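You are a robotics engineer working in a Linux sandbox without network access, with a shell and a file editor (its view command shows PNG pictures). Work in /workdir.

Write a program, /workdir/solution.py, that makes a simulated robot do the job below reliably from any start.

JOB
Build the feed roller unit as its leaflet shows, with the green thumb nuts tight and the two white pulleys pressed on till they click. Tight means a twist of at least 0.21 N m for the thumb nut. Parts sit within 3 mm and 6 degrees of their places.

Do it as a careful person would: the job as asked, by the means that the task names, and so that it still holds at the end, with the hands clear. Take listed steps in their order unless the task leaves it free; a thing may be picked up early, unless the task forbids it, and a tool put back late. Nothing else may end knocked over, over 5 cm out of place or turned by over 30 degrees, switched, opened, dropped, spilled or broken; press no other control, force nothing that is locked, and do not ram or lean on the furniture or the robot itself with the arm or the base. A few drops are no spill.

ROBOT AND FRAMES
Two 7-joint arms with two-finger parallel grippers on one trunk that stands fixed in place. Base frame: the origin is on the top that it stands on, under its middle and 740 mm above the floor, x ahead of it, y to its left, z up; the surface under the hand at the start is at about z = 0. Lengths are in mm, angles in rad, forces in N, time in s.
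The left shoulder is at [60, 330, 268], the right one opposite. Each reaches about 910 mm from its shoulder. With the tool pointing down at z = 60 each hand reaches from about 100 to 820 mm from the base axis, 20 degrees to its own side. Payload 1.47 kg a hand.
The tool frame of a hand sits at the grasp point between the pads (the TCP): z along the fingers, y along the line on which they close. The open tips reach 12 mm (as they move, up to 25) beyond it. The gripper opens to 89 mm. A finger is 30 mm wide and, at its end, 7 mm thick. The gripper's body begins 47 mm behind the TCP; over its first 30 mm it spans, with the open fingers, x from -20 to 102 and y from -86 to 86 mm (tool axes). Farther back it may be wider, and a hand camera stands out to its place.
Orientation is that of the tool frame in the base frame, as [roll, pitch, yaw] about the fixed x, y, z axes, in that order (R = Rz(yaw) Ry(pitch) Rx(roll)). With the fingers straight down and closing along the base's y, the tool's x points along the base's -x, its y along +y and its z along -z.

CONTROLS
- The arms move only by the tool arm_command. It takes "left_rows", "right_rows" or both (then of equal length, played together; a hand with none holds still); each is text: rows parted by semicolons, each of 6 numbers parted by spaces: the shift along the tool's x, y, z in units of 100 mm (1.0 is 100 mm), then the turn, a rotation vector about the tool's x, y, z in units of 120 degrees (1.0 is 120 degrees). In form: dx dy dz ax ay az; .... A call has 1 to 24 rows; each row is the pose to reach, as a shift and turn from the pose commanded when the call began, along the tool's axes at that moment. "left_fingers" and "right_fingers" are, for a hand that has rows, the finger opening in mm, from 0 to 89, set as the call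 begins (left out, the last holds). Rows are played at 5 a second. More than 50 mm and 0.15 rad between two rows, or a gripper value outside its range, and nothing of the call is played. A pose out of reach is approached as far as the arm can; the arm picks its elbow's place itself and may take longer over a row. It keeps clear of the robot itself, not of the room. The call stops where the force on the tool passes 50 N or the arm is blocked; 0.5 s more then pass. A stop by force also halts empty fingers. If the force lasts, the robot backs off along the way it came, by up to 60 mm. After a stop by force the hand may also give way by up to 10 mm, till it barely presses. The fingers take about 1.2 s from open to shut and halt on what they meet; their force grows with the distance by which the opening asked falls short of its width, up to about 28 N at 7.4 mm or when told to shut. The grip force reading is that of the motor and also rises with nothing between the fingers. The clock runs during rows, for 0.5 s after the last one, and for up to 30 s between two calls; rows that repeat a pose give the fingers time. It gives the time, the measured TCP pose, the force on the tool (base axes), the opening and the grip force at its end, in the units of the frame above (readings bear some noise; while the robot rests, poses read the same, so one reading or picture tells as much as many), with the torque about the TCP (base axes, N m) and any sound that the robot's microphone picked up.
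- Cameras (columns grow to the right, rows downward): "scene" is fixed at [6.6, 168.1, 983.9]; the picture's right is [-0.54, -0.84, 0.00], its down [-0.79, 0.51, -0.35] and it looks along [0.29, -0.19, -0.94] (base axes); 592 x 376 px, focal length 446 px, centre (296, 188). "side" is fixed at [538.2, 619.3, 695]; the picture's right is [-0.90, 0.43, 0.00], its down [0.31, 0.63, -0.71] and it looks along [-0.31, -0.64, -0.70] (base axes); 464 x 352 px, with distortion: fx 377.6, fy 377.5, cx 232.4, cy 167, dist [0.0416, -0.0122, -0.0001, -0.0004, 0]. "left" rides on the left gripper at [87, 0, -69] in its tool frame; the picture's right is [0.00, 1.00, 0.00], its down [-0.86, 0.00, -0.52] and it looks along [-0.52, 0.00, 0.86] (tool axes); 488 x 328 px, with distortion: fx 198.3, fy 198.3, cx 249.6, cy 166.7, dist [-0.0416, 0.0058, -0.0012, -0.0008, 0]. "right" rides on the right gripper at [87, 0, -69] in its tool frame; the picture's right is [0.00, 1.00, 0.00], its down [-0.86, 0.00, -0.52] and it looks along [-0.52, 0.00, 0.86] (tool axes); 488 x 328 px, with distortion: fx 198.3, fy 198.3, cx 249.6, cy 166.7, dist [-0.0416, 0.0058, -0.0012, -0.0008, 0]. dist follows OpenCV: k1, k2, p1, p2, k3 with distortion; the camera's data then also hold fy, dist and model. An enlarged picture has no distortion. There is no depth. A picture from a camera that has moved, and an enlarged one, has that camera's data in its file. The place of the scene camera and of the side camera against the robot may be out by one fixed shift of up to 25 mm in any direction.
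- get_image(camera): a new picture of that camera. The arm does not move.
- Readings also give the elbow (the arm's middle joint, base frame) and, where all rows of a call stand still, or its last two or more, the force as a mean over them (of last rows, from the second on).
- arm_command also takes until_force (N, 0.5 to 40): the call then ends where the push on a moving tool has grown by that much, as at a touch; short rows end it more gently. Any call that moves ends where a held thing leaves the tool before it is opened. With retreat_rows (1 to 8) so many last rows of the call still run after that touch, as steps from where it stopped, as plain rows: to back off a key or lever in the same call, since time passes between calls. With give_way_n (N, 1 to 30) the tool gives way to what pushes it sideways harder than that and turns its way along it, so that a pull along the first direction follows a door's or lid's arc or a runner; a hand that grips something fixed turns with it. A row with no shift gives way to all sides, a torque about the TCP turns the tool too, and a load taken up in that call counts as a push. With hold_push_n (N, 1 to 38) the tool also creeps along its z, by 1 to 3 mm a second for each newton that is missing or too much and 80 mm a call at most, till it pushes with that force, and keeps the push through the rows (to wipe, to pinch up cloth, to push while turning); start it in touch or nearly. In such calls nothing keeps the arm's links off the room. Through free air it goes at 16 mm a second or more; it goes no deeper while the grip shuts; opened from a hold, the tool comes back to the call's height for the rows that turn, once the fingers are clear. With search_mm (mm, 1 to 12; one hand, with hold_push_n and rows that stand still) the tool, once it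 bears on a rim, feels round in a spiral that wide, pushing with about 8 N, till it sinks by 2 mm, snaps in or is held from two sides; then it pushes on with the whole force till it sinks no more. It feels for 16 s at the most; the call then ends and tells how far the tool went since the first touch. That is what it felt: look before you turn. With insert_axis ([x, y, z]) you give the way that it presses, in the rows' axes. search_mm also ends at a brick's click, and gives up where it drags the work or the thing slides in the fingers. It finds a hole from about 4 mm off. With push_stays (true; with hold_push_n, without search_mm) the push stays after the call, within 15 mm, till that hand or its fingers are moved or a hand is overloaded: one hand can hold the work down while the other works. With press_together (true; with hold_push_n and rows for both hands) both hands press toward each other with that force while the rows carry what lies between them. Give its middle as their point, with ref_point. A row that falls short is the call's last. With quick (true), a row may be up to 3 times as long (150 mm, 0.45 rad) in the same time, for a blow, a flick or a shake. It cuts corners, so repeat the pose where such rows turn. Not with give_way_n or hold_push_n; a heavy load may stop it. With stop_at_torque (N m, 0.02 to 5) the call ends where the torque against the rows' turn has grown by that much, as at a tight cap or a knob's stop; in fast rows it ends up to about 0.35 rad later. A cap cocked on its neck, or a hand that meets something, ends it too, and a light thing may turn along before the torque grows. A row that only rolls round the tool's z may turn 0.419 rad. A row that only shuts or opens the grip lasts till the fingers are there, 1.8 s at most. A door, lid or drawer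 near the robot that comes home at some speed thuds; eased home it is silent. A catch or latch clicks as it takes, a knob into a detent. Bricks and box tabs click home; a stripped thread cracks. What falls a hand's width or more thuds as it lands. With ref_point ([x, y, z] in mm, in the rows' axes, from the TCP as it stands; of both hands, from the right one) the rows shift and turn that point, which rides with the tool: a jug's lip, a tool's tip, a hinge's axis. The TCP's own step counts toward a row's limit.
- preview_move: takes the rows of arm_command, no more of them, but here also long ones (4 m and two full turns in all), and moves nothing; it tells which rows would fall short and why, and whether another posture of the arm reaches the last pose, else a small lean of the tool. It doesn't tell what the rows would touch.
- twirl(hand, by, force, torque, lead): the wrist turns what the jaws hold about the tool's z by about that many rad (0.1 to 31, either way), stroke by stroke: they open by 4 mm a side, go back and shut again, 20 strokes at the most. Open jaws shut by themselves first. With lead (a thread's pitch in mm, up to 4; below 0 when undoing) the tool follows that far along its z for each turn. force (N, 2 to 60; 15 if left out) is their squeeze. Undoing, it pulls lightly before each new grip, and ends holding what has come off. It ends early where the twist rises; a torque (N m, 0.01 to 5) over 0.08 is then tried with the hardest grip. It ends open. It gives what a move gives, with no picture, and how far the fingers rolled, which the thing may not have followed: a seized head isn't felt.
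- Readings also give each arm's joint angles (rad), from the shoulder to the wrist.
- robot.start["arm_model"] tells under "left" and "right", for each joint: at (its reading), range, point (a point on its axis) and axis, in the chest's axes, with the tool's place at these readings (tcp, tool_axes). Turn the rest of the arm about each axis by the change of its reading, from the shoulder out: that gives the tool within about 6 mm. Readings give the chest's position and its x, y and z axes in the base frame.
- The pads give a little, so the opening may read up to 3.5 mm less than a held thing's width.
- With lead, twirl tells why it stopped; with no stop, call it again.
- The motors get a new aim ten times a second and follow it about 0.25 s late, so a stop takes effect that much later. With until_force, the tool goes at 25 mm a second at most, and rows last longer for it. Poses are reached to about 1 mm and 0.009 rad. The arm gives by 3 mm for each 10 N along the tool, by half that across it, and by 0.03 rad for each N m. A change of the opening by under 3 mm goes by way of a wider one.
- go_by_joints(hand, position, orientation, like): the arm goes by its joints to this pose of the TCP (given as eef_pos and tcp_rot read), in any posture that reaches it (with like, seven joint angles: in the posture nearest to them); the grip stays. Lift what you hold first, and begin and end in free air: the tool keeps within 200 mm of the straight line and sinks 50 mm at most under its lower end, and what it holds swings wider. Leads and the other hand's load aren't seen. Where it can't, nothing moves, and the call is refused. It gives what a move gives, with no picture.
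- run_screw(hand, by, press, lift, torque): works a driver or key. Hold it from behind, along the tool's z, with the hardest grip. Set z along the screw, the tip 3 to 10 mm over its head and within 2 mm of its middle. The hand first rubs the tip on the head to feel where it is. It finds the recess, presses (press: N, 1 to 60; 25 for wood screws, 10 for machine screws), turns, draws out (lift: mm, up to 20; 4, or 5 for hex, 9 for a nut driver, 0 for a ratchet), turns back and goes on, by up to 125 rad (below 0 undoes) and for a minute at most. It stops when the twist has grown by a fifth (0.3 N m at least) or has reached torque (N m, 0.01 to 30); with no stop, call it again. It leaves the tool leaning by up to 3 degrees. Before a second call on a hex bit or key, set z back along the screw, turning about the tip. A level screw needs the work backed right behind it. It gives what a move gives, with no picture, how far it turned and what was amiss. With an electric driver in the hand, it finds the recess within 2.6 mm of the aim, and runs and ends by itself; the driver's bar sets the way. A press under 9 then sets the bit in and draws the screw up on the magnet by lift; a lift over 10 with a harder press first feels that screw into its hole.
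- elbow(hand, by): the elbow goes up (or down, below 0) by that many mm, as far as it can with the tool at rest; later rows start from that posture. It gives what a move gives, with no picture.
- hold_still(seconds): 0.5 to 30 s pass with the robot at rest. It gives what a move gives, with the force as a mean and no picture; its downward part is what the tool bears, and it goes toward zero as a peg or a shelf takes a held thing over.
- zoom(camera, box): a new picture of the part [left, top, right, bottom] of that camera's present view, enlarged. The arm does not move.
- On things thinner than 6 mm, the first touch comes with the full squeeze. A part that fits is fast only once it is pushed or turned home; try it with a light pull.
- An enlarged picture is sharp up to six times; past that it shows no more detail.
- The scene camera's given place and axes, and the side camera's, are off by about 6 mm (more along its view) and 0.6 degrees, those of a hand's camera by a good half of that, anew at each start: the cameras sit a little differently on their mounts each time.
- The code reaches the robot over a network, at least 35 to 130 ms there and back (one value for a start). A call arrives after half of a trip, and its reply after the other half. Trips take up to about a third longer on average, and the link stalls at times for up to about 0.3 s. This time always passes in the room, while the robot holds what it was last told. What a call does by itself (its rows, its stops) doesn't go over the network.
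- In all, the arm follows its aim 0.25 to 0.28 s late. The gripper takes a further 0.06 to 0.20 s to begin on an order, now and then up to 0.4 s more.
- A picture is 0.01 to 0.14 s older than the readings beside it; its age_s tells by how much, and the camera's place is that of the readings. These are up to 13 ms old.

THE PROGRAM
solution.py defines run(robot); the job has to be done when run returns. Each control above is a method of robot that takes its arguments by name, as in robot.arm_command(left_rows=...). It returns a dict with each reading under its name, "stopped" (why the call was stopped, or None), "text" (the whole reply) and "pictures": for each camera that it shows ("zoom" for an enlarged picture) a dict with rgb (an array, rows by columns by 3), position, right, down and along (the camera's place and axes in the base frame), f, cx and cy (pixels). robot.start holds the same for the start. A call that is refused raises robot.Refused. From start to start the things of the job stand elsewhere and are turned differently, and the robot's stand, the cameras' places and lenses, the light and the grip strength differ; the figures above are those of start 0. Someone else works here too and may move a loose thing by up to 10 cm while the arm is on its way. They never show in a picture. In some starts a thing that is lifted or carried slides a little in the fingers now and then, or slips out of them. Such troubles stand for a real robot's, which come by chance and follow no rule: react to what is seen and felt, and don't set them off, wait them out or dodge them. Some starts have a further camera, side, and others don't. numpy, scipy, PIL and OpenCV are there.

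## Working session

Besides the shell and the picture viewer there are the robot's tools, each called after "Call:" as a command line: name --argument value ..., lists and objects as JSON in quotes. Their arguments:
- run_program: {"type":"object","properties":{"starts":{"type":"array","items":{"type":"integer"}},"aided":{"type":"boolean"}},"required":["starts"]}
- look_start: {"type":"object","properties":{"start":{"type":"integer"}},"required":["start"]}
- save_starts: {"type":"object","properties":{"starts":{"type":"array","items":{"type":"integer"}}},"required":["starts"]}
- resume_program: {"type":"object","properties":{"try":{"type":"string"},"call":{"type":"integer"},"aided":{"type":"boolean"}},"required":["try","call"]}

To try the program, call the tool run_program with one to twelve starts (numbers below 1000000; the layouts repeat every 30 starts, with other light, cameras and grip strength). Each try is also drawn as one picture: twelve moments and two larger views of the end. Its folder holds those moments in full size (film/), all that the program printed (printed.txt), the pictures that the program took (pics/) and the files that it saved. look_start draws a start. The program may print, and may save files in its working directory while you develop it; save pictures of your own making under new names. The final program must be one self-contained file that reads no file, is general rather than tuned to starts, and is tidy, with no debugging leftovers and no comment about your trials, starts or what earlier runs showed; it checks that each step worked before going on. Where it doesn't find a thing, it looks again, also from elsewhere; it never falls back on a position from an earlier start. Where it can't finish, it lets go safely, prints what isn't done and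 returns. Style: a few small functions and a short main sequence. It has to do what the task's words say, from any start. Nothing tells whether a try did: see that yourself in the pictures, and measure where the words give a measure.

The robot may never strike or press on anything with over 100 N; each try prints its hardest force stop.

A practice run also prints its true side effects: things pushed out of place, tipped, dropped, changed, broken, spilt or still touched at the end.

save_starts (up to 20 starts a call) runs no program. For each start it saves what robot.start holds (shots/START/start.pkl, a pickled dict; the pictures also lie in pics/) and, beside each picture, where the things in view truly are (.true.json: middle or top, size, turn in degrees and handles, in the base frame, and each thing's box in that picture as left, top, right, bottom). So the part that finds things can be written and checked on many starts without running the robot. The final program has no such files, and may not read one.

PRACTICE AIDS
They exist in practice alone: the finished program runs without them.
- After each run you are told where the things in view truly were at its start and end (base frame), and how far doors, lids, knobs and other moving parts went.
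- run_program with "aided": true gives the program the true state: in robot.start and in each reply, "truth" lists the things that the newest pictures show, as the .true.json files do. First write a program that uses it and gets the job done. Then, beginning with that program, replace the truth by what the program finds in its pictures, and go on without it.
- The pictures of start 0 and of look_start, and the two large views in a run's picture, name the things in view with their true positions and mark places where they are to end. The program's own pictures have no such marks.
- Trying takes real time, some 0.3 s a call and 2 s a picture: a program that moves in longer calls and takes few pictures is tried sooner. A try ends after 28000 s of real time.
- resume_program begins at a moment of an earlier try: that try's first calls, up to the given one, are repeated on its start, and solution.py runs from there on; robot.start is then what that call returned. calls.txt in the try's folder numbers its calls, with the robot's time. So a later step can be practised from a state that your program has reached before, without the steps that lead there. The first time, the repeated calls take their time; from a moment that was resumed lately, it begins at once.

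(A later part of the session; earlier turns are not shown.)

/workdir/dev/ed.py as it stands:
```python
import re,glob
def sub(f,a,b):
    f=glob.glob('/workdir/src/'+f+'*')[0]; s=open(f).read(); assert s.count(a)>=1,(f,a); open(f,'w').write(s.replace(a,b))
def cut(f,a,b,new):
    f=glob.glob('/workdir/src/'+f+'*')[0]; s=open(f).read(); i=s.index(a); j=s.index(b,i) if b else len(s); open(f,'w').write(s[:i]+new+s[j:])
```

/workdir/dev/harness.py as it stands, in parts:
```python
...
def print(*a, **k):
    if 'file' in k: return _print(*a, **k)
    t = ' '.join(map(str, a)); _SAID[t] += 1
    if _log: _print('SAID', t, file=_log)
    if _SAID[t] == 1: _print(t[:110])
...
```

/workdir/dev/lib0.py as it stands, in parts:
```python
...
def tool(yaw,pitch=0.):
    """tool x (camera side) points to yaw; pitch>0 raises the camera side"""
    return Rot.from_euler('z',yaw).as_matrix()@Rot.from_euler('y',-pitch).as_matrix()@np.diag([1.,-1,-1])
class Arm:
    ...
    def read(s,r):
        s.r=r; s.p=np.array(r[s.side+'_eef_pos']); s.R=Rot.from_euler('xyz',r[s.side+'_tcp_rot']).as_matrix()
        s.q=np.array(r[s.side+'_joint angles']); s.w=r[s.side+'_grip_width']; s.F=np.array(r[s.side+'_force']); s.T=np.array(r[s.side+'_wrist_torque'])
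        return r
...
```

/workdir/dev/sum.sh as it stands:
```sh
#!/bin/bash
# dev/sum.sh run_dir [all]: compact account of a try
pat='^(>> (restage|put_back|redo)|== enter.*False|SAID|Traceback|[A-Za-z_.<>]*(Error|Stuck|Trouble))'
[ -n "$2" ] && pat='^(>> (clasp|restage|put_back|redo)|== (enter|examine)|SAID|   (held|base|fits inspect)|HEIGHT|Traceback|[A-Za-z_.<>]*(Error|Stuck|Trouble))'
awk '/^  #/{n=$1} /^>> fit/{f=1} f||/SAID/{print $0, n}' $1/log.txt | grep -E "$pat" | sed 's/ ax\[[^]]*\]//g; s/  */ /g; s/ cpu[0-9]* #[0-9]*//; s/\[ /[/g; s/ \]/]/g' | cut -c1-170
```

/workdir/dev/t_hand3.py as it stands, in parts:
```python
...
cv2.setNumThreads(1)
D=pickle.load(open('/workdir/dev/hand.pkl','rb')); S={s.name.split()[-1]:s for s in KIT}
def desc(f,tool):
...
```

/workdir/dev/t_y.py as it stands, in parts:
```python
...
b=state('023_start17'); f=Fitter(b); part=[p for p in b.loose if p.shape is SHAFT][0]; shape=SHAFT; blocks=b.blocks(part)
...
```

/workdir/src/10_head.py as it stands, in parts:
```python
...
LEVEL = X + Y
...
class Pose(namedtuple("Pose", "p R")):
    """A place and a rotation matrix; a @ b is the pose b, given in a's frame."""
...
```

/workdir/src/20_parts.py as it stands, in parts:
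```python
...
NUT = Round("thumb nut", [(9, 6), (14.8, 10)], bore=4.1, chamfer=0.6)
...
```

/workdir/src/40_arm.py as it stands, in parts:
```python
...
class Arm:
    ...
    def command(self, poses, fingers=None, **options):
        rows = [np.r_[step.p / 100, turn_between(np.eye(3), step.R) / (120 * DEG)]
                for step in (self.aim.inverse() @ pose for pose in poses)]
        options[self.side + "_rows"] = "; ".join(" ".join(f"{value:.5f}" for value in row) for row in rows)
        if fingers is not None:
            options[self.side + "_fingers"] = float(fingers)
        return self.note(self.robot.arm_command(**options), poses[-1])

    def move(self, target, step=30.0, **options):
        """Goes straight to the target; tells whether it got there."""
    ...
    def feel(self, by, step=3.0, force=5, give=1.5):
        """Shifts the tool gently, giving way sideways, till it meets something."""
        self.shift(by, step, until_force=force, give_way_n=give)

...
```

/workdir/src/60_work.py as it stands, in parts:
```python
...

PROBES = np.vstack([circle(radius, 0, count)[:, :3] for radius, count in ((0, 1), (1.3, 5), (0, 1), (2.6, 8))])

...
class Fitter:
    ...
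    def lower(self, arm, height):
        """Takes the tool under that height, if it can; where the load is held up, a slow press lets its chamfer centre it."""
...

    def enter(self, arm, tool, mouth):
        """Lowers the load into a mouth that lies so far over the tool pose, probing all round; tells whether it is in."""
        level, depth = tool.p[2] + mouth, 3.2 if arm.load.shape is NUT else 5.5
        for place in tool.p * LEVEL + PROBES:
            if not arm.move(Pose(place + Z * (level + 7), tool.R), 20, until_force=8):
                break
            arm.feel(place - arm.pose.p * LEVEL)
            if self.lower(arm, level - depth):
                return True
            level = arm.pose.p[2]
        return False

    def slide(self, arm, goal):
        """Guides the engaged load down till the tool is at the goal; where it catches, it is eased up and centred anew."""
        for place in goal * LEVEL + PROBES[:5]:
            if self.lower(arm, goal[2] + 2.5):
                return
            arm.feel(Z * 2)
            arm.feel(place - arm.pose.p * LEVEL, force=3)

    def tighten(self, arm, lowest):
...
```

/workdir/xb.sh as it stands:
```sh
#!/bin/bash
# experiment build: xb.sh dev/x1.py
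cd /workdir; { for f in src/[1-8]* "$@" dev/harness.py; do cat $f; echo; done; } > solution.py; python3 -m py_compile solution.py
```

```bash
cd /workdir; show(){ awk -v a=$2 -v b=$3 '/^  #/{n=substr($1,2)+0} n>=a&&n<=b' runs/$1/log.txt | sed 's/arm_command //; s/until_force/uf/; s/give_way_n/gw/; s/  */ /g; s/ 0\. 0\. 0\. \]/]/; s/ T \[[^]]*\]//; s/stopped in row/st/; s/: F changed by as much.*//; s/; the comm.*//' | cut -c1-170; }; declare -f show > dev/show.sh; show 030_start57 686 712; echo ...; show 030_start57 755 808 | grep -v -E "rows=[12]:"; ls runs/030_start57/*in_hand* | tail -8
```

```text
 #686 go_by_joints hand=right position=[ 110. -810. 400.] orientation=[-3.14 0. -1.4 ] -> t1423 p [109.1, -810.2, 399.7] F [-0.3, -0.3, -0.9] w 37.2 0.1 
 #687 go_by_joints hand=left position=[ 420.65 -149.31 350.81] orientation=[ 3.14 0. -1.26] -> t1427 p [420.0, -149.8, 350.5] F [0.1, 0.1, 0.2] w 24.9 0.0 
 #688 left_rows=14:[ 0.11 -0.01 268.31] -> t1430 p [420.8, -149.1, 82.0] F [-0.2, -0.1, -0.5] w 24.9 0.1 
 #689 left_rows=1:[0. 0. 0. 0. 0. 0.] left_fingers=37.6 -> t1432 p [420.4, -149.4, 82.2] F [-0.1, -0.1, 0.1] w 37.8 0.1 
 #690 zoom camera=left box=[197 133 303 204]
 #691 uf=6 left_rows=3:[ 1.08 2.14 30.] -> t1434 p [419.2, -151.1, 52.6] F [-1.0, -0.2, 0.0] w 37.8 0.0 
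 #692 uf=6 left_rows=4:[ 0.01 0. 20.] -> t1435 p [419.5, -150.3, 32.0] F [1.0, -1.0, -1.1] w 37.8 0.1 
 #693 left_rows=1:[0. 0. 0. 0. 0. 0.] left_fingers=0.0 -> t1436 p [419.1, -150.8, 32.9] F [0.7, -0.7, 0.1] w 29.0 27.9 
 fits clasp nut [ 418.9 -151. 7.5] t0/-67 s0.78
== clasp -> None cpu0 #693
 #694 left_rows=4:[ -0.01 0. -25.] -> t1438 p [419.4, -150.9, 56.9] F [0.1, -0.5, -1.4] w 29.0 28.5 
 #695 left_rows=6:[ -0.07 0.01 -161.81] -> t1440 p [418.7, -149.9, 219.3] F [-0.2, 0.0, 0.0] w 29.0 28.0 
 #696 go_by_joints hand=left position=[ 260.31 -257.06 219.3 ] orientation=[3.14 0. 0.52] -> t1443 p [260.0, -256.8, 219.3] F [0.1, -0.1, 0.2] w 29.0 28.1 
 #697 left_rows=2:[ 0. 0. 30.01] -> t1444 p [260.5, -257.6, 189.6] F [-0.4, 0.2, 0.5] w 28.8 28.3 
 #698 zoom camera=left box=[168 154 334 265]
 fits in_hand [nut [ 256.4 -256.4 165.1] t0/-55 s0.29 | nut [ 258.5 -258.9 159.2] t0/-43 s0.81]
 held [ 0.47 0. 24.45] -> [ 1.91 -0.55 -0. ] [0. 0.08 0. ]
 #699 uf=8 left_rows=2:[-1.88 0.55 24. -0. -0.08 -0. ] -> t1449 p [259.0, -258.4, 164.4] F [-0.1, 0.7, -0.1] w 28.8 27.8 
 #700 uf=5 gw=1.5 left_rows=1:[-0.07 0.05 0.] -> t1450 p [259.3, -258.4, 164.9] F [-0.5, 0.3, -0.3] w 28.8 28.2 
 #701 uf=5 gw=1.5 left_rows=5:[ 0.02 -0. 13.3] -> t1451 p [258.5, -259.3, 162.5] F [0.7, 0.3, 0.5] w 28.8 27.8 st 4
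 #702 uf=13 gw=1 left_rows=21:[-0.02 0.02 9.] -> t1456 p [258.6, -259.4, 162.5] F [1.0, 0.1, 2.9] w 28.8 28.0 
 #703 uf=8 left_rows=1:[ 2.08 -0.77 -6.99 -0.15 -0.19 -0.03] -> t1457 p [259.4, -257.2, 167.7] F [-0.3, 0.4, -0.3] w 28.8 27.8 
 #704 uf=5 gw=1.5 left_rows=1:[ 0.27 0.75 -0.] -> t1458 p [259.9, -258.1, 167.5] F [-0.5, 0.1, -0.3] w 28.8 27.7 
 #705 uf=5 gw=1.5 left_rows=4:[ 0.02 -0. 11.7] -> t1459 p [260.9, -258.1, 162.6] F [0.3, -0.4, -0.3] w 28.8 27.0 st 4
 #706 uf=13 gw=1 left_rows=19:[-0.02 0.02 8.3] -> t1464 p [261.1, -258.4, 162.6] F [0.8, 0.0, 1.6] w 28.8 28.0 
 #707 uf=8 left_rows=1:[-1.6 -2.3 -7. -0.21 -0.19 -0.03] -> t1465 p [257.9, -257.7, 168.5] F [0.0, -0.6, -1.0] w 28.8 28.0 
 #708 uf=5 gw=1.5 left_rows=1:[ 0.8 -0.07 -0.] -> t1466 p [259.0, -257.2, 168.7] F [-0.3, 0.1, -0.5] w 28.8 27.7 
 #709 uf=5 gw=1.5 left_rows=5:[ 0.02 -0. 12.8] -> t1467 p [258.9, -257.0, 162.5] F [0.1, -0.1, 0.5] w 28.8 28.1 st 5
 #710 uf=13 gw=1 left_rows=18:[ 0. -0.03 8.1] -> t1471 p [259.0, -257.3, 162.5] F [-1.0, -0.1, 2.4] w 28.8 27.6 
 #711 uf=8 left_rows=1:[-1.75 0.39 -7. 0.32 -0.08 -0.03] -> t1472 p [257.7, -258.0, 167.5] F [0.4, 0.4, -1.3] w 28.8 28.2 
 #712 uf=5 gw=1.5 left_rows=1:[-0.27 0.39 0.] -> t1473 p [257.8, -257.9, 168.1] F [0.6, 0.7, -0.3] w 28.8 28.1 
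...
 #757 uf=5 gw=1.5 left_rows=5:[ 0.02 -0. 13.1] -> t1559 p [261.7, -260.2, 162.3] F [-0.7, 0.4, 1.6] w 28.8 28.2 st 5
 #758 uf=13 gw=1 left_rows=19:[ 0. -0.06 8.3] -> t1564 p [261.5, -259.7, 162.3] F [0.4, 0.7, 2.9] w 28.8 27.8 
== enter left [ 259. -258.5 145.3] ax[ -0.1 -0. -57.3] 13.00 -> False cpu0 #758
 #760 go_by_joints hand=left position=[ 250.76 -256.1 302.06] orientation=[3.14 0.21 3.14] REFUSED it found no way there; nothing moved
 #761 go_by_joints hand=left position=[ 247.13 -230.23 302.06] orientation=[-3.14 0.21 -2.88] REFUSED it found no way there; nothing moved
 #762 go_by_joints hand=left position=[ 231.64 -211.62 297.32] orientation=[3.14 0. 3.14] -> t1570 p [232.2, -211.5, 296.6] F [0.6, -0.5, -1.4] w 28.8 27.8 
 #763 zoom camera=left box=[170 116 263 179]
 #764 zoom camera=left box=[181 67 342 175]
 #765 go_by_joints hand=left position=[ 308.05 -195.22 282.32] orientation=[ 3.14 0. -0.79] -> t1574 p [308.8, -195.5, 281.8] F [0.1, 0.8, -0.2] w 28.8 28.2 
 #766 zoom camera=left box=[262 88 368 160]
 #767 zoom camera=left box=[185 73 349 183]
 base plate [ 260.6 -190.8 6.8] t0/0 s0.49 shift 0.1
 fits inspect nut [ 259.9 -257.8 119.4] t0/-11 s0.20
HEIGHT thumb nut [-0.79 -0.94 -1.43]
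 #768 go_by_joints hand=left position=[ 258.96 -258.48 219.31] orientation=[3.14 0. 0.52] -> t1578 p [258.9, -258.7, 218.9] F [0.5, 0.7, -1.3] w 28.8 28.0 
 #770 zoom camera=left box=[166 151 334 263]
 fits in_hand [nut [ 257.6 -256.1 165.2] t0/90 s0.41 | nut [ 257.1 -260.8 159.1] t2/-157 s0.79]
 held [ 2.38 -0.55 24.45] -> [-0.58 0.61 -0. ] [-0. 0.02 0. ]
 #773 uf=5 gw=1.5 left_rows=5:[ 0.02 -0. 13.3] -> t1586 p [258.8, -258.3, 162.3] F [0.0, 0.3, 0.6] w 28.8 27.9 st 4
 #774 uf=13 gw=1 left_rows=21:[ 0.03 -0.01 9.] -> t1590 p [258.9, -258.6, 162.3] F [0.1, 0.9, 2.9] w 28.8 28.1 
 #777 uf=5 gw=1.5 left_rows=5:[ 0.02 -0. 12.1] -> t1594 p [259.4, -257.5, 162.3] F [0.2, 1.0, 0.7] w 28.8 27.8 st 5
 #778 uf=13 gw=1 left_rows=19:[ 0.03 -0.01 8.2] -> t1598 p [259.5, -257.7, 162.3] F [-0.2, 0.4, 3.3] w 28.8 27.8 
 #781 uf=5 gw=1.5 left_rows=4:[ 0.02 -0. 11.5] -> t1601 p [257.9, -256.4, 162.3] F [-0.5, 0.2, -0.3] w 28.8 27.9 st 4
 #782 uf=13 gw=1 left_rows=19:[ 0.03 -0.01 8.2] -> t1606 p [257.5, -255.4, 162.1] F [-0.5, 1.7, 2.6] w 28.8 27.8 
 #785 uf=5 gw=1.5 left_rows=5:[ 0.02 -0. 13.2] -> t1609 p [257.3, -258.0, 162.3] F [-0.1, -0.4, 0.4] w 28.8 28.3 st 4
 #786 uf=13 gw=1 left_rows=19:[ 0.03 -0.01 8.4] -> t1613 p [257.4, -258.3, 162.3] F [0.1, 0.4, 2.4] w 28.8 27.9 
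 #789 uf=5 gw=1.5 left_rows=5:[ 0.02 -0. 12.5] -> t1617 p [259.1, -259.5, 162.3] F [-0.3, 0.2, 0.5] w 28.8 27.6 st 5
 #790 uf=13 gw=1 left_rows=19:[ 0.03 -0.04 8.2] -> t1621 p [259.2, -259.9, 162.3] F [0.5, 0.9, 2.2] w 28.8 28.2 
 #793 uf=5 gw=1.5 left_rows=4:[ 0.02 -0. 11.4] -> t1625 p [260.1, -259.3, 162.1] F [0.1, 1.4, 0.6] w 28.8 27.6 st 4
 #794 uf=13 gw=1 left_rows=18:[0.02 0.01 8.] -> t1629 p [260.1, -259.5, 162.1] F [-0.5, 0.2, 1.6] w 28.8 27.9 
 #797 uf=5 gw=1.5 left_rows=5:[ 0.02 -0. 13.4] -> t1632 p [259.4, -258.3, 162.1] F [-1.1, 0.7, 0.3] w 28.8 27.7 st 5
 #798 uf=13 gw=1 left_rows=19:[0.02 0.01 8.2] -> t1637 p [259.3, -258.3, 162.0] F [0.2, -0.5, 0.9] w 28.8 27.9 
 #801 uf=5 gw=1.5 left_rows=5:[ 0.02 -0. 12.8] -> t1640 p [261.9, -258.1, 162.3] F [-0.1, -0.7, 0.9] w 28.8 27.7 st 5
 #802 uf=13 gw=1 left_rows=19:[0.02 0.01 8.5] -> t1645 p [261.9, -258.3, 162.2] F [-0.8, -0.1, 2.3] w 28.8 27.8 
 #805 uf=5 gw=1.5 left_rows=5:[ 0.02 -0. 12.1] -> t1648 p [262.2, -255.7, 157.8] F [1.2, 0.7, 0.7] w 28.8 27.6 st 5
== enter left [ 259.2 -257.7 145.3] ax[ -0.1 -0.1 -57.3] 13.00 -> True cpu0 #805
 #806 twirl hand=left by=31 force=15 torque=0.28 lead=1.25 -> t1711 p [261.3, -255.9, 155.0] F [-0.7, 0.1, 0.1] w 44.5 0.1 {'fingers rolled': 17.977, 'strokes': 7}
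 #808 twirl hand=left by=31 force=15 torque=0.28 lead=1.25 -> t1773 p [261.4, -255.5, 144.9] F [-0.3, 1.3, 0.0] w 44.5 0.1 {'fingers rolled': 15.708, 'strokes': 6}
runs/030_start57/0675_in_hand.jpg
runs/030_start57/0698_in_hand.jpg
runs/030_start57/0770_in_hand.jpg
runs/030_start57/0834_in_hand.jpg
runs/030_start57/0860_in_hand.jpg
runs/030_start57/0880_in_hand.jpg
runs/030_start57/0906_in_hand.jpg
runs/030_start57/0935_in_hand.jpg
```

```bash
cd /workdir; . dev/show.sh; f(){ show $1 $2 $3 | grep -E "held|fits|enter|uf=13|>> clasp" | sed -E 's/uf=13 gw=1 .*-> t[0-9]*//; s/ w .*//' ; }; f 030_start43 282 347; f 030_start82 260 306;  f 030_start82 312 339; f 030_start59 890 923; f 030_start48 236 259
```

```text
 fits inspect shaft [260.4 526.7 72.1] t0/79 s0.56
== direct_grip shaft [355.1 360.5 73.6] t0/123 s0.58 roller shaft -17.00 [0] -> grip 0.7 left pitch 0 tool [355.1 360.6 105.8] tilt 0 yaw 120 held [ 0. 0. 32.2] cpu0 #284
>> clasp shaft [355.1 360.5 73.6] t0/123 s0.58 grip 0.7 left pitch 0 tool [355.1 360.6 105.8] tilt 0 yaw 120 held [ 0. 0. 32.2]
 fits clasp shaft [355.4 360.4 73.6] t0/123 s0.60
 fits in_hand [shaft [256.8 490.3 221.6] t0/-136 s0.32 | shaft [258.2 488.1 218.6] t0/115 s0.59]
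 held [-0.3 0. 30.53] -> [-4.38 -1.38 2.97] [-0.06 -0.55 -0. ]
 #300  p [261.4, 495.9, 120.0] F [-1.3, -0.4, 2.8]
 #304  p [263.1, 497.4, 120.1] F [0.4, 0.7, 3.0]
 #308  p [261.6, 497.7, 120.1] F [-0.6, -0.2, 3.2]
 #312  p [260.1, 495.9, 120.0] F [0.1, -0.5, 0.5]
 #316  p [261.7, 495.3, 120.1] F [-0.3, -0.5, 1.5]
 #320  p [263.1, 495.7, 120.1] F [0.6, 0.5, 2.4]
 #324  p [261.7, 496.1, 119.9] F [0.5, 0.3, 1.4]
 #328  p [264.8, 498.0, 119.9] F [0.6, 0.0, 1.0]
 #332  p [262.3, 498.8, 119.9] F [0.3, -0.1, 0.9]
 #336  p [261.1, 498.9, 119.8] F [-0.8, -0.2, 3.5]
 #340  p [259.1, 496.7, 120.0] F [0.3, -0.1, 0.6]
 #344  p [259.9, 495.4, 120.0] F [0.2, 0.3, 0.7]
== enter left [261.8 496.3 105.2] ax[ -0.1 0.5 -57.3] 17.00 -> True cpu0 #347
 fits inspect bush [260.6 -7.2 15.2] t2/-90 s0.78
== direct_grip shaft [380. 152. 74.1] t0/164 s0.68 roller shaft 17.00 [0] -> grip 0.6 left pitch 0 tool [380. 152. 106.3] tilt 0 yaw -12 held [ 0. 0. 32.2] cpu0 #262
== direct_grip shaft [ 382.7 -132.3 75.5] t0/109 s0.59 roller shaft 17.00 [0] -> grip 0.6 left pitch 0 tool [ 382.7 -132.2 107.7] tilt 0 yaw -72 held [ 0. 0. 32.2] cpu0 #
>> clasp shaft [ 382.7 -132.3 75.5] t0/109 s0.59 grip 0.6 left pitch 0 tool [ 382.7 -132.2 107.7] tilt 0 yaw -72 held [ 0. 0. 32.2]
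 fits clasp shaft [ 380.8 -133.1 75.5] t0/109 s0.60
 fits in_hand [shaft [264.7 28.6 220.6] t0/111 s0.26 | shaft [261.8 31.1 214.2] t1/62 s0.64]
 held [-0.48 -0. 32.91] -> [-3.94 0.97 6.4 ] [ 0.09 1.35 -0. ]
 #278  p [257.6, 21.6, 123.6] F [0.0, 0.6, 1.5]
 #282  p [258.7, 22.1, 123.7] F [0.2, 0.0, -0.6]
 #286  p [257.0, 23.9, 123.6] F [0.0, 0.3, 3.6]
 #290  p [257.0, 21.6, 123.5] F [-0.7, 0.2, 2.0]
 #294  p [257.3, 19.5, 123.6] F [-0.4, 0.3, 2.5]
 #298  p [258.9, 20.3, 123.5] F [0.3, -0.6, 2.9]
 #302  p [258.4, 21.5, 123.2] F [0.2, 0.0, 2.7]
 #306  p [260.1, 22.7, 114.3] F [0.3, 0.6, 0.5]
== enter left [258. 21.9 111. ] ax[ 0.7 1.2 -57.3] 17.00 -> True cpu0 #306
 fits inspect shaft [260.5 26.3 72.7] t0/4 s0.56
== direct_grip shaft [380. 152. 74.1] t0/164 s0.68 roller shaft -17.00 [0] -> grip 0.7 left pitch 0 tool [380. 152. 106.3] tilt 0 yaw -12 held [ 0. 0. 32.2] cpu0 #316
>> clasp shaft [380. 152. 74.1] t0/164 s0.68 grip 0.7 left pitch 0 tool [380. 152. 106.3] tilt 0 yaw -12 held [ 0. 0. 32.2]
 fits clasp shaft [380.3 152. 74.1] t0/164 s0.67
 fits in_hand [shaft [262.7 -4.6 222.6] t0/8 s0.28 | shaft [258.8 -3.5 216.7] t2/84 s0.67]
 held [ 0.18 0. 32.47] -> [-3.88 1.16 5.92] [ 0.02 2.02 -0. ]
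 #332  p [261.6, -12.7, 121.9] F [-0.4, -0.1, 2.8]
 #336  p [262.7, -12.0, 122.1] F [0.5, -0.7, 1.1]
== enter left [261.5 -12.2 110.1] ax[ -0. 2. -57.3] 17.00 -> True cpu0 #339
 fits inspect pulley [259.1 127.4 130.5] t0/3 s0.73
== direct_grip pulley [339.4 416.8 6.9] t0/-18 s0.63 pulley -17.00 [0] -> grip 2.9 left pitch 0 tool [339.4 416.8 30. ] tilt 0 yaw 72 held [ 0. 0. 23.1] cpu0 #890
>> clasp pulley [339.4 416.8 6.9] t0/-18 s0.63 grip 2.9 left pitch 0 tool [339.4 416.8 30. ] tilt 0 yaw 72 held [ 0. 0. 23.1]
 fits clasp pulley [339.5 417.1 6.9] t0/-18 s0.79
 fits in_hand [pulley [262.7 98. 165.3] t0/106 s0.51 | pulley [259.9 99.7 162.7] t4/-91 s0.84]
 held [-0.96 0. 24.27] -> [-0.96 0.11 0. ] [ 0. -0.26 0. ]
 #908  p [260.5, 92.7, 169.4] F [-0.8, 0.2, 2.8]
 #912  p [262.2, 92.9, 169.3] F [0.3, -0.5, 2.9]
 #916  p [260.1, 94.3, 169.5] F [0.4, 0.7, 3.8]
 #920  p [259.4, 92.6, 169.3] F [-0.3, -0.8, 2.5]
== enter left [259.6 93.7 153.8] ax[ -0. -0.3 -57.3] 14.00 -> True cpu0 #923
 fits clasp bush [ 221.7 -614.5 8.6] t0/8 s0.88
 fits in_hand [bush [ 263.5 -304.2 166. ] t0/179 s0.31 | bush [ 260.1 -307.3 165.9] t1/-91 s0.82]
 held [-0.05 0. 27.19] -> [ 0.28 0.24 -0. ] [-0. -0.11 -0. ]
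 #251  p [261.4, -306.7, 49.5] F [0.6, 0.2, -0.9]
 #253  p [261.4, -306.7, 49.4] F [2.1, 0.8, -0.1]
 #257  p [261.2, -305.9, 44.7] F [0.1, -0.8, -0.4]
 #259  p [261.5, -305.9, 42.3] F [0.5, 0.4, 2.2]
== enter right [ 261.1 -306.4 42.7] ax[ 0. -0.1 -57.3] 9.50 -> True cpu0 #259
```

```bash
cd /workdir; python3 - <<'E'
import sys; sys.path.insert(0,'/workdir/dev')
from ed import *
sub('60','((0, 1), (1.3, 5), (0, 1), (2.6, 8))','((0, 2), (1.3, 5), (0, 1), (2.6, 8))')
cut('60','    def enter(','    def slide(','''    def enter(self, arm, tool, mouth):
        """Lowers the load into a mouth that lies so far over the tool pose, probing all round; tells whether it is in.

        A load that lands too high or too low lies farther or nearer along the camera's line of sight than it seemed.
        """
        shape, held = arm.load
        sight = (tool @ held).p - Z * shape.length / 2 - (tool @ arm.mount).p
        level = tool.p[2] + mouth
        for count, offset in enumerate(PROBES):
            miss = sight / sight[2] * np.clip(level - tool.p[2] - mouth, -5, 5)
            place = (tool.p + offset + miss * (1 if count == 1 else 0.5)) * LEVEL
            if not arm.move(Pose(place + Z * (level + 7), tool.R), 20, until_force=8):
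                break
            arm.feel(place - arm.pose.p * LEVEL)
            if self.lower(arm, level - (3.2 if shape is NUT else 5.5)):
                return True
            level = arm.pose.p[2]
        return False

''')
sub('60','goal * LEVEL + PROBES[:5]','goal * LEVEL + PROBES[1:6]')
E
. dev/show.sh; for s in 43 49 53 57; do echo "-- $s"; grep -B7 "SAID.*not in the fingers" runs/030_start$s/log.txt | grep -E "clasp|fingers=0|uf|until" | sed 's/arm_command //; s/  */ /g; s/ T \[[^]]*\]//' | cut -c1-190; done; dev/sum.sh runs/030_start48
```

```text
-- 43
 #215 until_force=6 left_rows=3:[ 0.54 0.21 30. 0. 0. 0. ] -> t455 p [146.4, 570.4, 55.4] F [0.3, 0.5, -0.8] w 29.6 0.1 
 #216 until_force=6 left_rows=4:[-0.01 -0. 20. 0. 0. 0. ] -> t456 p [145.7, 571.2, 35.6] F [-0.5, -1.2, 1.2] w 29.6 0.1 
 #217 left_rows=1:[0. 0. 0. 0. 0. 0.] left_fingers=0.0 -> t457 p [145.7, 570.9, 35.4] F [0.6, 0.2, 1.2] w 0.2 22.8 
 fits clasp bush [146. 570.6 9.2] t0/-43 s0.80
!! clasp the bronze bush is not in the fingers
-- 49
 #779 until_force=6 right_rows=3:[ 5.46 -0.07 29.5 0. 0. 0. ] -> t1688 p [338.8, -203.6, 51.4] F [0.4, 0.0, 0.1] w 34.2 0.0 
 #780 until_force=6 right_rows=4:[ 3.46 0. 19.7 0. 0. 0. ] -> t1690 p [339.5, -203.4, 31.1] F [0.2, -0.3, -0.2] w 34.2 0.1 
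 #781 right_rows=1:[0. 0. 0. 0. 0. 0.] right_fingers=0.0 -> t1691 p [339.2, -203.5, 30.7] F [0.4, -0.3, 0.0] w 0.1 17.1 
 fits clasp pulley [ 337. -203.6 7.4] t0/172 s0.82
!! clasp the pulley is not in the fingers
-- 53
 #265 until_force=6 left_rows=3:[ 0.58 -0.96 30. 0. 0. 0. ] -> t479 p [435.3, 522.2, 55.7] F [-0.3, -0.1, -0.2] w 30.4 0.0 
 #266 until_force=6 left_rows=4:[ 0.01 0. 20. 0. 0. 0. ] -> t480 p [435.1, 523.5, 36.1] F [0.6, -1.0, 0.0] w 30.4 0.1 
 #267 left_rows=1:[0. 0. 0. 0. 0. 0.] left_fingers=0.0 -> t482 p [435.0, 523.4, 35.9] F [1.0, -0.4, 0.3] w 0.0 22.5 
 fits clasp bush [435.2 523.4 8.7] t0/-146 s0.75
!! clasp the bronze bush is not in the fingers
-- 57
 #626 until_force=6 right_rows=3:[15.13 -0.06 25.91 0. 0. 0. ] -> t1317 p [100.6, -221.9, 52.0] F [-0.3, 0.2, 0.4] w 37.1 0.1 
 #627 until_force=6 right_rows=4:[10. 0. 17.32 0. 0. 0. ] -> t1318 p [100.9, -221.9, 32.7] F [0.9, 0.5, 1.2] w 37.1 0.0 
 #628 right_rows=1:[0. 0. 0. 0. 0. 0.] right_fingers=0.0 -> t1320 p [100.9, -221.7, 32.7] F [-1.1, 0.4, -0.1] w 0.1 20.2 
 fits clasp nut [ 97. -231.4 7.9] t0/-35 s0.86
!! clasp the thumb nut is not in the fingers
>> restage pulley [25.7 -483.6 6.9] t0/-71 s0.92 #688
SAID the pulley cannot be put down as planned #705
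>> put_back right #705
SAID done 19 calls 745 clock 1674.7 real 1890 cpu 211 #745
```

```bash
cd /workdir; . dev/show.sh; for s in 43 49 53 57; do grep -A200 "SAID.*not in the fingers" runs/030_start$s/log.txt | grep -m3 -E "== examine" | cut -c1-150; done;  show 030_start48 688 730 | grep -v -E "zoom|hints_in" | cut -c1-150
```

```text
== examine bush [146.2 570.1   9.2] t0/-43 s0.73 -> None cpu2 #228
== examine bush [ 79.  540.9  13.2] t0/0 s0.96 -> bush [ 79.1 539.8   8.9] t0/-108 s0.75 cpu1 #234
== examine pulley [ 336.7 -203.6    7.4] t0/172 s0.90 -> None cpu15 #799
== examine pulley [ 342.6 -273.    11. ] t0/0 s0.75 -> pulley [ 343.4 -274.     7.2] t0/91 s0.86 cpu1 #808
== examine bush [435.8 524.4   8.7] t0/-146 s0.66 -> None cpu2 #285
== examine bush [428.8 575.3  13.2] t0/0 s1.01 -> bush [429.4 574.9   8.4] t0/-162 s0.75 cpu1 #295
== examine nut [  97.  -231.5    7.9] t0/-35 s0.78 -> None cpu3 #649
== examine nut [ 158.7 -204.4   12. ] t0/0 s0.97 -> nut [ 158.3 -206.1    8.2] t0/-13 s0.78 cpu1 #658
== examine nut [ 420.  -150.8    8. ] t0/80 s1.00 -> nut [ 420.6 -149.3    7.5] t0/-67 s0.77 cpu1 #684
 base plate [ 260.9 -289.6 7.8] t0/0 s0.46 shift 0.5
 fits inspect pulley [ 261. -272.2 131.3] t0/82 s0.74
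HEIGHT pulley [0.09 0.5 0.51]
== fit -> True cpu6 #688
>> fit pulley -17.00
== direct_grip pulley [ 25.7 -483.6 6.9] t0/-71 s0.92 pulley -17.00 [0] -> None cpu0 #688
>> restage pulley [ 25.7 -483.6 6.9] t0/-71 s0.92
>> clasp pulley [ 25.7 -483.6 6.9] t0/-71 s0.92 grip 2.8 right pitch 30 tool [ 26. -484.8 32.9] tilt 30 yaw -72 held [12. 0. 23.1]
 #689 go_by_joints hand=right position=[ 34.52 -510.91 216.06] orientation=[ 3.14 0.4 -1.26] -> t1588 p [34.0, -510.9, 215.9] F [-0.1, -0.1, -0.1] w 3
 #690 right_rows=1:[-25.32 0. 10.71 -0. -7.13 0. ] -> t1588 p [25.7, -485.0, 215.3] F [0.4, -0.3, -0.5] w 33.2 0.1 
 #691 right_rows=7:[ 66.66 -0. 115.23] -> t1590 p [25.0, -485.4, 82.8] F [0.4, -0.1, 0.1] w 33.2 0.1 
 #692 right_rows=1:[0. 0. 0. 0. 0. 0.] right_fingers=34.0 -> t1591 p [25.1, -485.2, 83.1] F [-0.1, -0.1, -0.6] w 33.2 0.0 
 #694 uf=6 right_rows=3:[15.07 -0.24 25.94] -> t1593 p [25.7, -485.0, 52.1] F [0.2, -0.3, 0.3] w 33.2 0.0 
 #695 uf=6 right_rows=4:[10.01 0. 17.31] -> t1595 p [25.4, -485.4, 32.1] F [0.3, 0.8, 1.1] w 33.2 0.0 
 #696 right_rows=1:[0. 0. 0. 0. 0. 0.] right_fingers=0.0 -> t1596 p [25.4, -485.5, 32.2] F [0.1, 0.0, 0.6] w 24.3 27.7 
 fits clasp pulley [ 25.9 -483.6 6.9] t0/-71 s0.71
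== clasp -> None cpu0 #696
 #697 right_rows=4:[-12.52 0. -21.64] -> t1597 p [26.7, -485.6, 56.7] F [0.5, -0.1, 0.3] w 24.3 27.5 
 #698 right_rows=5:[ -62.92 0. -108.77] -> t1599 p [26.8, -486.2, 184.3] F [-0.5, -0.5, -1.0] w 24.3 28.1 
 #699 right_rows=1:[ 23.8 -0. -13.76 0. 7.13 -0. ] -> t1600 p [35.3, -511.1, 184.7] F [0.3, 0.1, -0.7] w 24.3 28.1 
 #700 go_by_joints hand=right position=[ 415. -278.52 183.6 ] orientation=[ 3.14 0.4 -1.75] REFUSED it found no way there; nothing moved
 #701 go_by_joints hand=right position=[ 475. -278.52 183.6 ] orientation=[ 3.14 0.4 -1.75] REFUSED it found no way there; nothing moved
 #702 go_by_joints hand=right position=[ 457.43 -236.1 183.6 ] orientation=[ 3.14 0.4 -1.75] REFUSED it found no way there; nothing moved
 #703 go_by_joints hand=right position=[ 457.43 -320.95 183.6 ] orientation=[ 3.14 0.4 -1.75] REFUSED it found no way there; nothing moved
 #704 go_by_joints hand=right position=[ 415. -218.52 183.6 ] orientation=[ 3.14 0.4 -1.75] REFUSED it found no way there; nothing moved
 #705 go_by_joints hand=right position=[ 415. -338.52 183.6 ] orientation=[ 3.14 0.4 -1.75] REFUSED it found no way there; nothing moved
!! restage the pulley cannot be put down as planned
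!! fit the pulley cannot be put down as planned
SAID the pulley cannot be put down as planned
>> put_back right
 #706 go_by_joints hand=right position=[ 423.07 -221.48 183.54] orientation=[-3.14 0.4 1.47] -> t1605 p [423.1, -221.5, 183.2] F [0.9, -0.3, -0.6] w 2
 #707 right_rows=1:[-25.21 -0.04 10.66 0.01 -7.1 0. ] -> t1606 p [419.7, -249.4, 183.8] F [0.3, -0.2, -0.3] w 23.9 28.0 
 #708 right_rows=6:[ 58.2 0.09 100.74] -> t1609 p [420.5, -249.5, 66.8] F [0.4, 0.9, 0.0] w 23.9 28.1 
 fits in_hand [pulley [ 417.3 -251.8 42.3] t0/-53 s0.52 | pulley [ 418.8 -255.9 40.6] t3/82 s0.75]
 held [11.31 -0. 22.55] -> [-1.14 -1.03 -0. ] [ 0. 0.13 -0. ]
 #710 uf=3 right_rows=13:[19.7 1.06 32.01 -0. -0.13 0. ] -> t1614 p [421.7, -248.0, 31.8] F [0.1, 0.6, 1.3] w 23.9 27.5 st 13
 #711 right_rows=1:[0. 0. 0. 0. 0. 0.] right_fingers=32.9 -> t1616 p [421.7, -248.0, 31.8] F [0.2, -0.3, -1.1] w 33.2 0.0 
 #712 right_rows=3:[-14.98 -0.04 -25.99] -> t1617 p [421.4, -248.6, 61.8] F [0.4, 0.8, 0.4] w 33.2 0.0 
== put_back -> None cpu2 #712
>> search pulley [ 420. -250.2 7. ] t0/13 s1.00
 #713 right_rows=5:[ -60.76 -0.17 -105.38] -> t1619 p [418.9, -246.8, 183.0] F [-0.4, 0.6, -0.6] w 33.2 0.1 
 #714 right_rows=1:[ 23.55 0.07 -13.58 -0.02 7.05 0. ] -> t1620 p [423.7, -219.6, 183.7] F [0.3, 0.1, 0.0] w 33.2 0.0 
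 #715 go_by_joints hand=right position=[ 426.05 -261.36 199.11] orientation=[-3.14 0. 1.83] -> t1622 p [426.0, -261.1, 199.0] F [0.1, 0.2, 0.3] w 33.2
 #717 go_by_joints hand=right position=[ 436.56 -236.09 199.11] orientation=[ 3.14 0. -1.57] -> t1626 p [437.0, -236.7, 199.3] F [0.2, 0.3, -1.0] w 33
 fits examine pulley [ 420.9 -248.2 7.3] t0/-112 s0.92
== examine pulley [ 420. -250.2 7. ] t0/13 s1.00 -> pulley [ 420.9 -248.2 7.3] t0/-115 s0.91 cpu1 #718
== search -> None cpu1 #718
>> fit pulley -17.00
== direct_grip pulley [ 420.9 -248.2 7.3] t0/-115 s0.91 pulley -17.00 [0] -> grip 3.4 right pitch 0 tool [ 420.9 -248.2 30.4] tilt 0 yaw 60 held [ 0. 
>> clasp pulley [ 420.9 -248.2 7.3] t0/-115 s0.91 grip 3.4 right pitch 0 tool [ 420.9 -248.2 30.4] tilt 0 yaw 60 held [ 0. 0. 23.1]
 #719 go_by_joints hand=right position=[ 420.9 -248.24 125.31] orientation=[-3.14 -0. 1.05] -> t1631 p [420.7, -248.5, 125.6] F [0.0, 0.4, -0.1] w 33.
 #720 right_rows=3:[-0.02 0. 44.89] -> t1632 p [420.8, -247.2, 80.7] F [0.0, -0.2, -0.3] w 33.2 0.1 
 #721 right_rows=1:[0. 0. 0. 0. 0. 0.] right_fingers=34.0 -> t1633 p [420.9, -247.3, 81.0] F [0.6, -0.2, 0.1] w 33.2 0.1 
 #723 uf=6 right_rows=3:[ 0.27 -0.22 30.] -> t1635 p [421.0, -247.8, 50.1] F [-0.3, -0.2, 0.2] w 33.2 0.0 
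 #724 uf=6 right_rows=4:[-0.01 0. 20.] -> t1636 p [420.7, -247.3, 31.0] F [-0.4, -0.2, 0.3] w 33.2 0.1 
 #725 right_rows=1:[0. 0. 0. 0. 0. 0.] right_fingers=0.0 -> t1638 p [420.8, -247.6, 31.3] F [0.4, -0.4, 0.1] w 25.8 28.0 
 fits clasp pulley [ 420.9 -247.9 7.3] t0/-115 s0.83
== clasp -> None cpu0 #725
 #726 right_rows=4:[ 0.01 -0. -25.] -> t1639 p [421.0, -248.3, 56.4] F [-0.8, 0.6, -0.2] w 25.8 27.9 
 #727 right_rows=6:[ 0.06 -0.01 -161.95] -> t1641 p [420.4, -249.7, 219.1] F [0.5, -0.7, 0.2] w 25.8 27.7 
 #728 go_by_joints hand=right position=[ 260.85 -307.15 217.36] orientation=[-3.14 0. -1.57] -> t1645 p [261.1, -307.2, 217.8] F [0.2, -0.9, 0.4] w 25
 #729 right_rows=2:[ 0. 0. 28.89] -> t1646 p [261.0, -308.1, 189.0] F [0.0, -0.3, -0.9] w 25.8 27.5 
 fits in_hand [pulley [ 264. -304.1 165.3] t0/-15 s0.38 | pulley [ 260.6 -307.4 164.8] t4/-88 s0.83]
 held [-0.43 0. 23.71] -> [ 0.13 0.42 -0. ] [-0. 0.06 0. ]
```

```bash
cd /workdir; for f in src/[1-8]*; do cat $f; echo; done > /tmp/final.py; python3 -m pyflakes /tmp/final.py 2>&1 | head; awk 'length>120{print FILENAME":"FNR": "length}' src/*; python3 - <<'E'
import re,collections
s=open('/tmp/final.py').read()
c=collections.Counter(re.findall(r'[A-Za-z_]\w*',s))
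names=set(re.findall(r'def (\w+)',s))|set(re.findall(r'\b([A-Z][A-Z_]+)\b',s))|set(re.findall(r'self\.(\w+)',s))
print([n for n in names if c[n]<2])
print([n for n in set(re.findall(r'self\.(\w+)',s)) if len(re.findall(r'\.'+n+r'\b',s))<2])
E
./xb.sh
```

```text
python3.13: No module named pyflakes
src/20_parts.py:22: 122
src/20_parts.py:40: 121
src/35_find.py:77: 123
src/35_find.py:131: 126
src/45_grasp.py:7: 122
src/50_bench.py:75: 122
src/50_bench.py:177: 123
src/50_bench.py:199: 123
src/50_bench.py:286: 126
src/50_bench.py:318: 124
src/60_work.py:39: 122
src/60_work.py:55: 128
src/60_work.py:158: 126
src/60_work.py:187: 123
src/60_work.py:311: 123
['run', 'MORPH_OPEN', 'INTER_CUBIC', 'BORDER_REPLICATE', '__matmul__', 'MORPH_CLOSE', 'INTER_NEAREST', 'INTER_AREA', 'TM_CCORR']
['calibrate', 'fit', 'redo', 'track', 'torque', 'restage', 'slide', 'put_back', 'engage', 'tighten', 'corner_hints', 'restagings', 'bore', 'examine', 'make_way', 'secure', 'choose', 'doubt', 'hides', 'berths', 'force', 'survey', 'direct_grip', 'safe_height']
```

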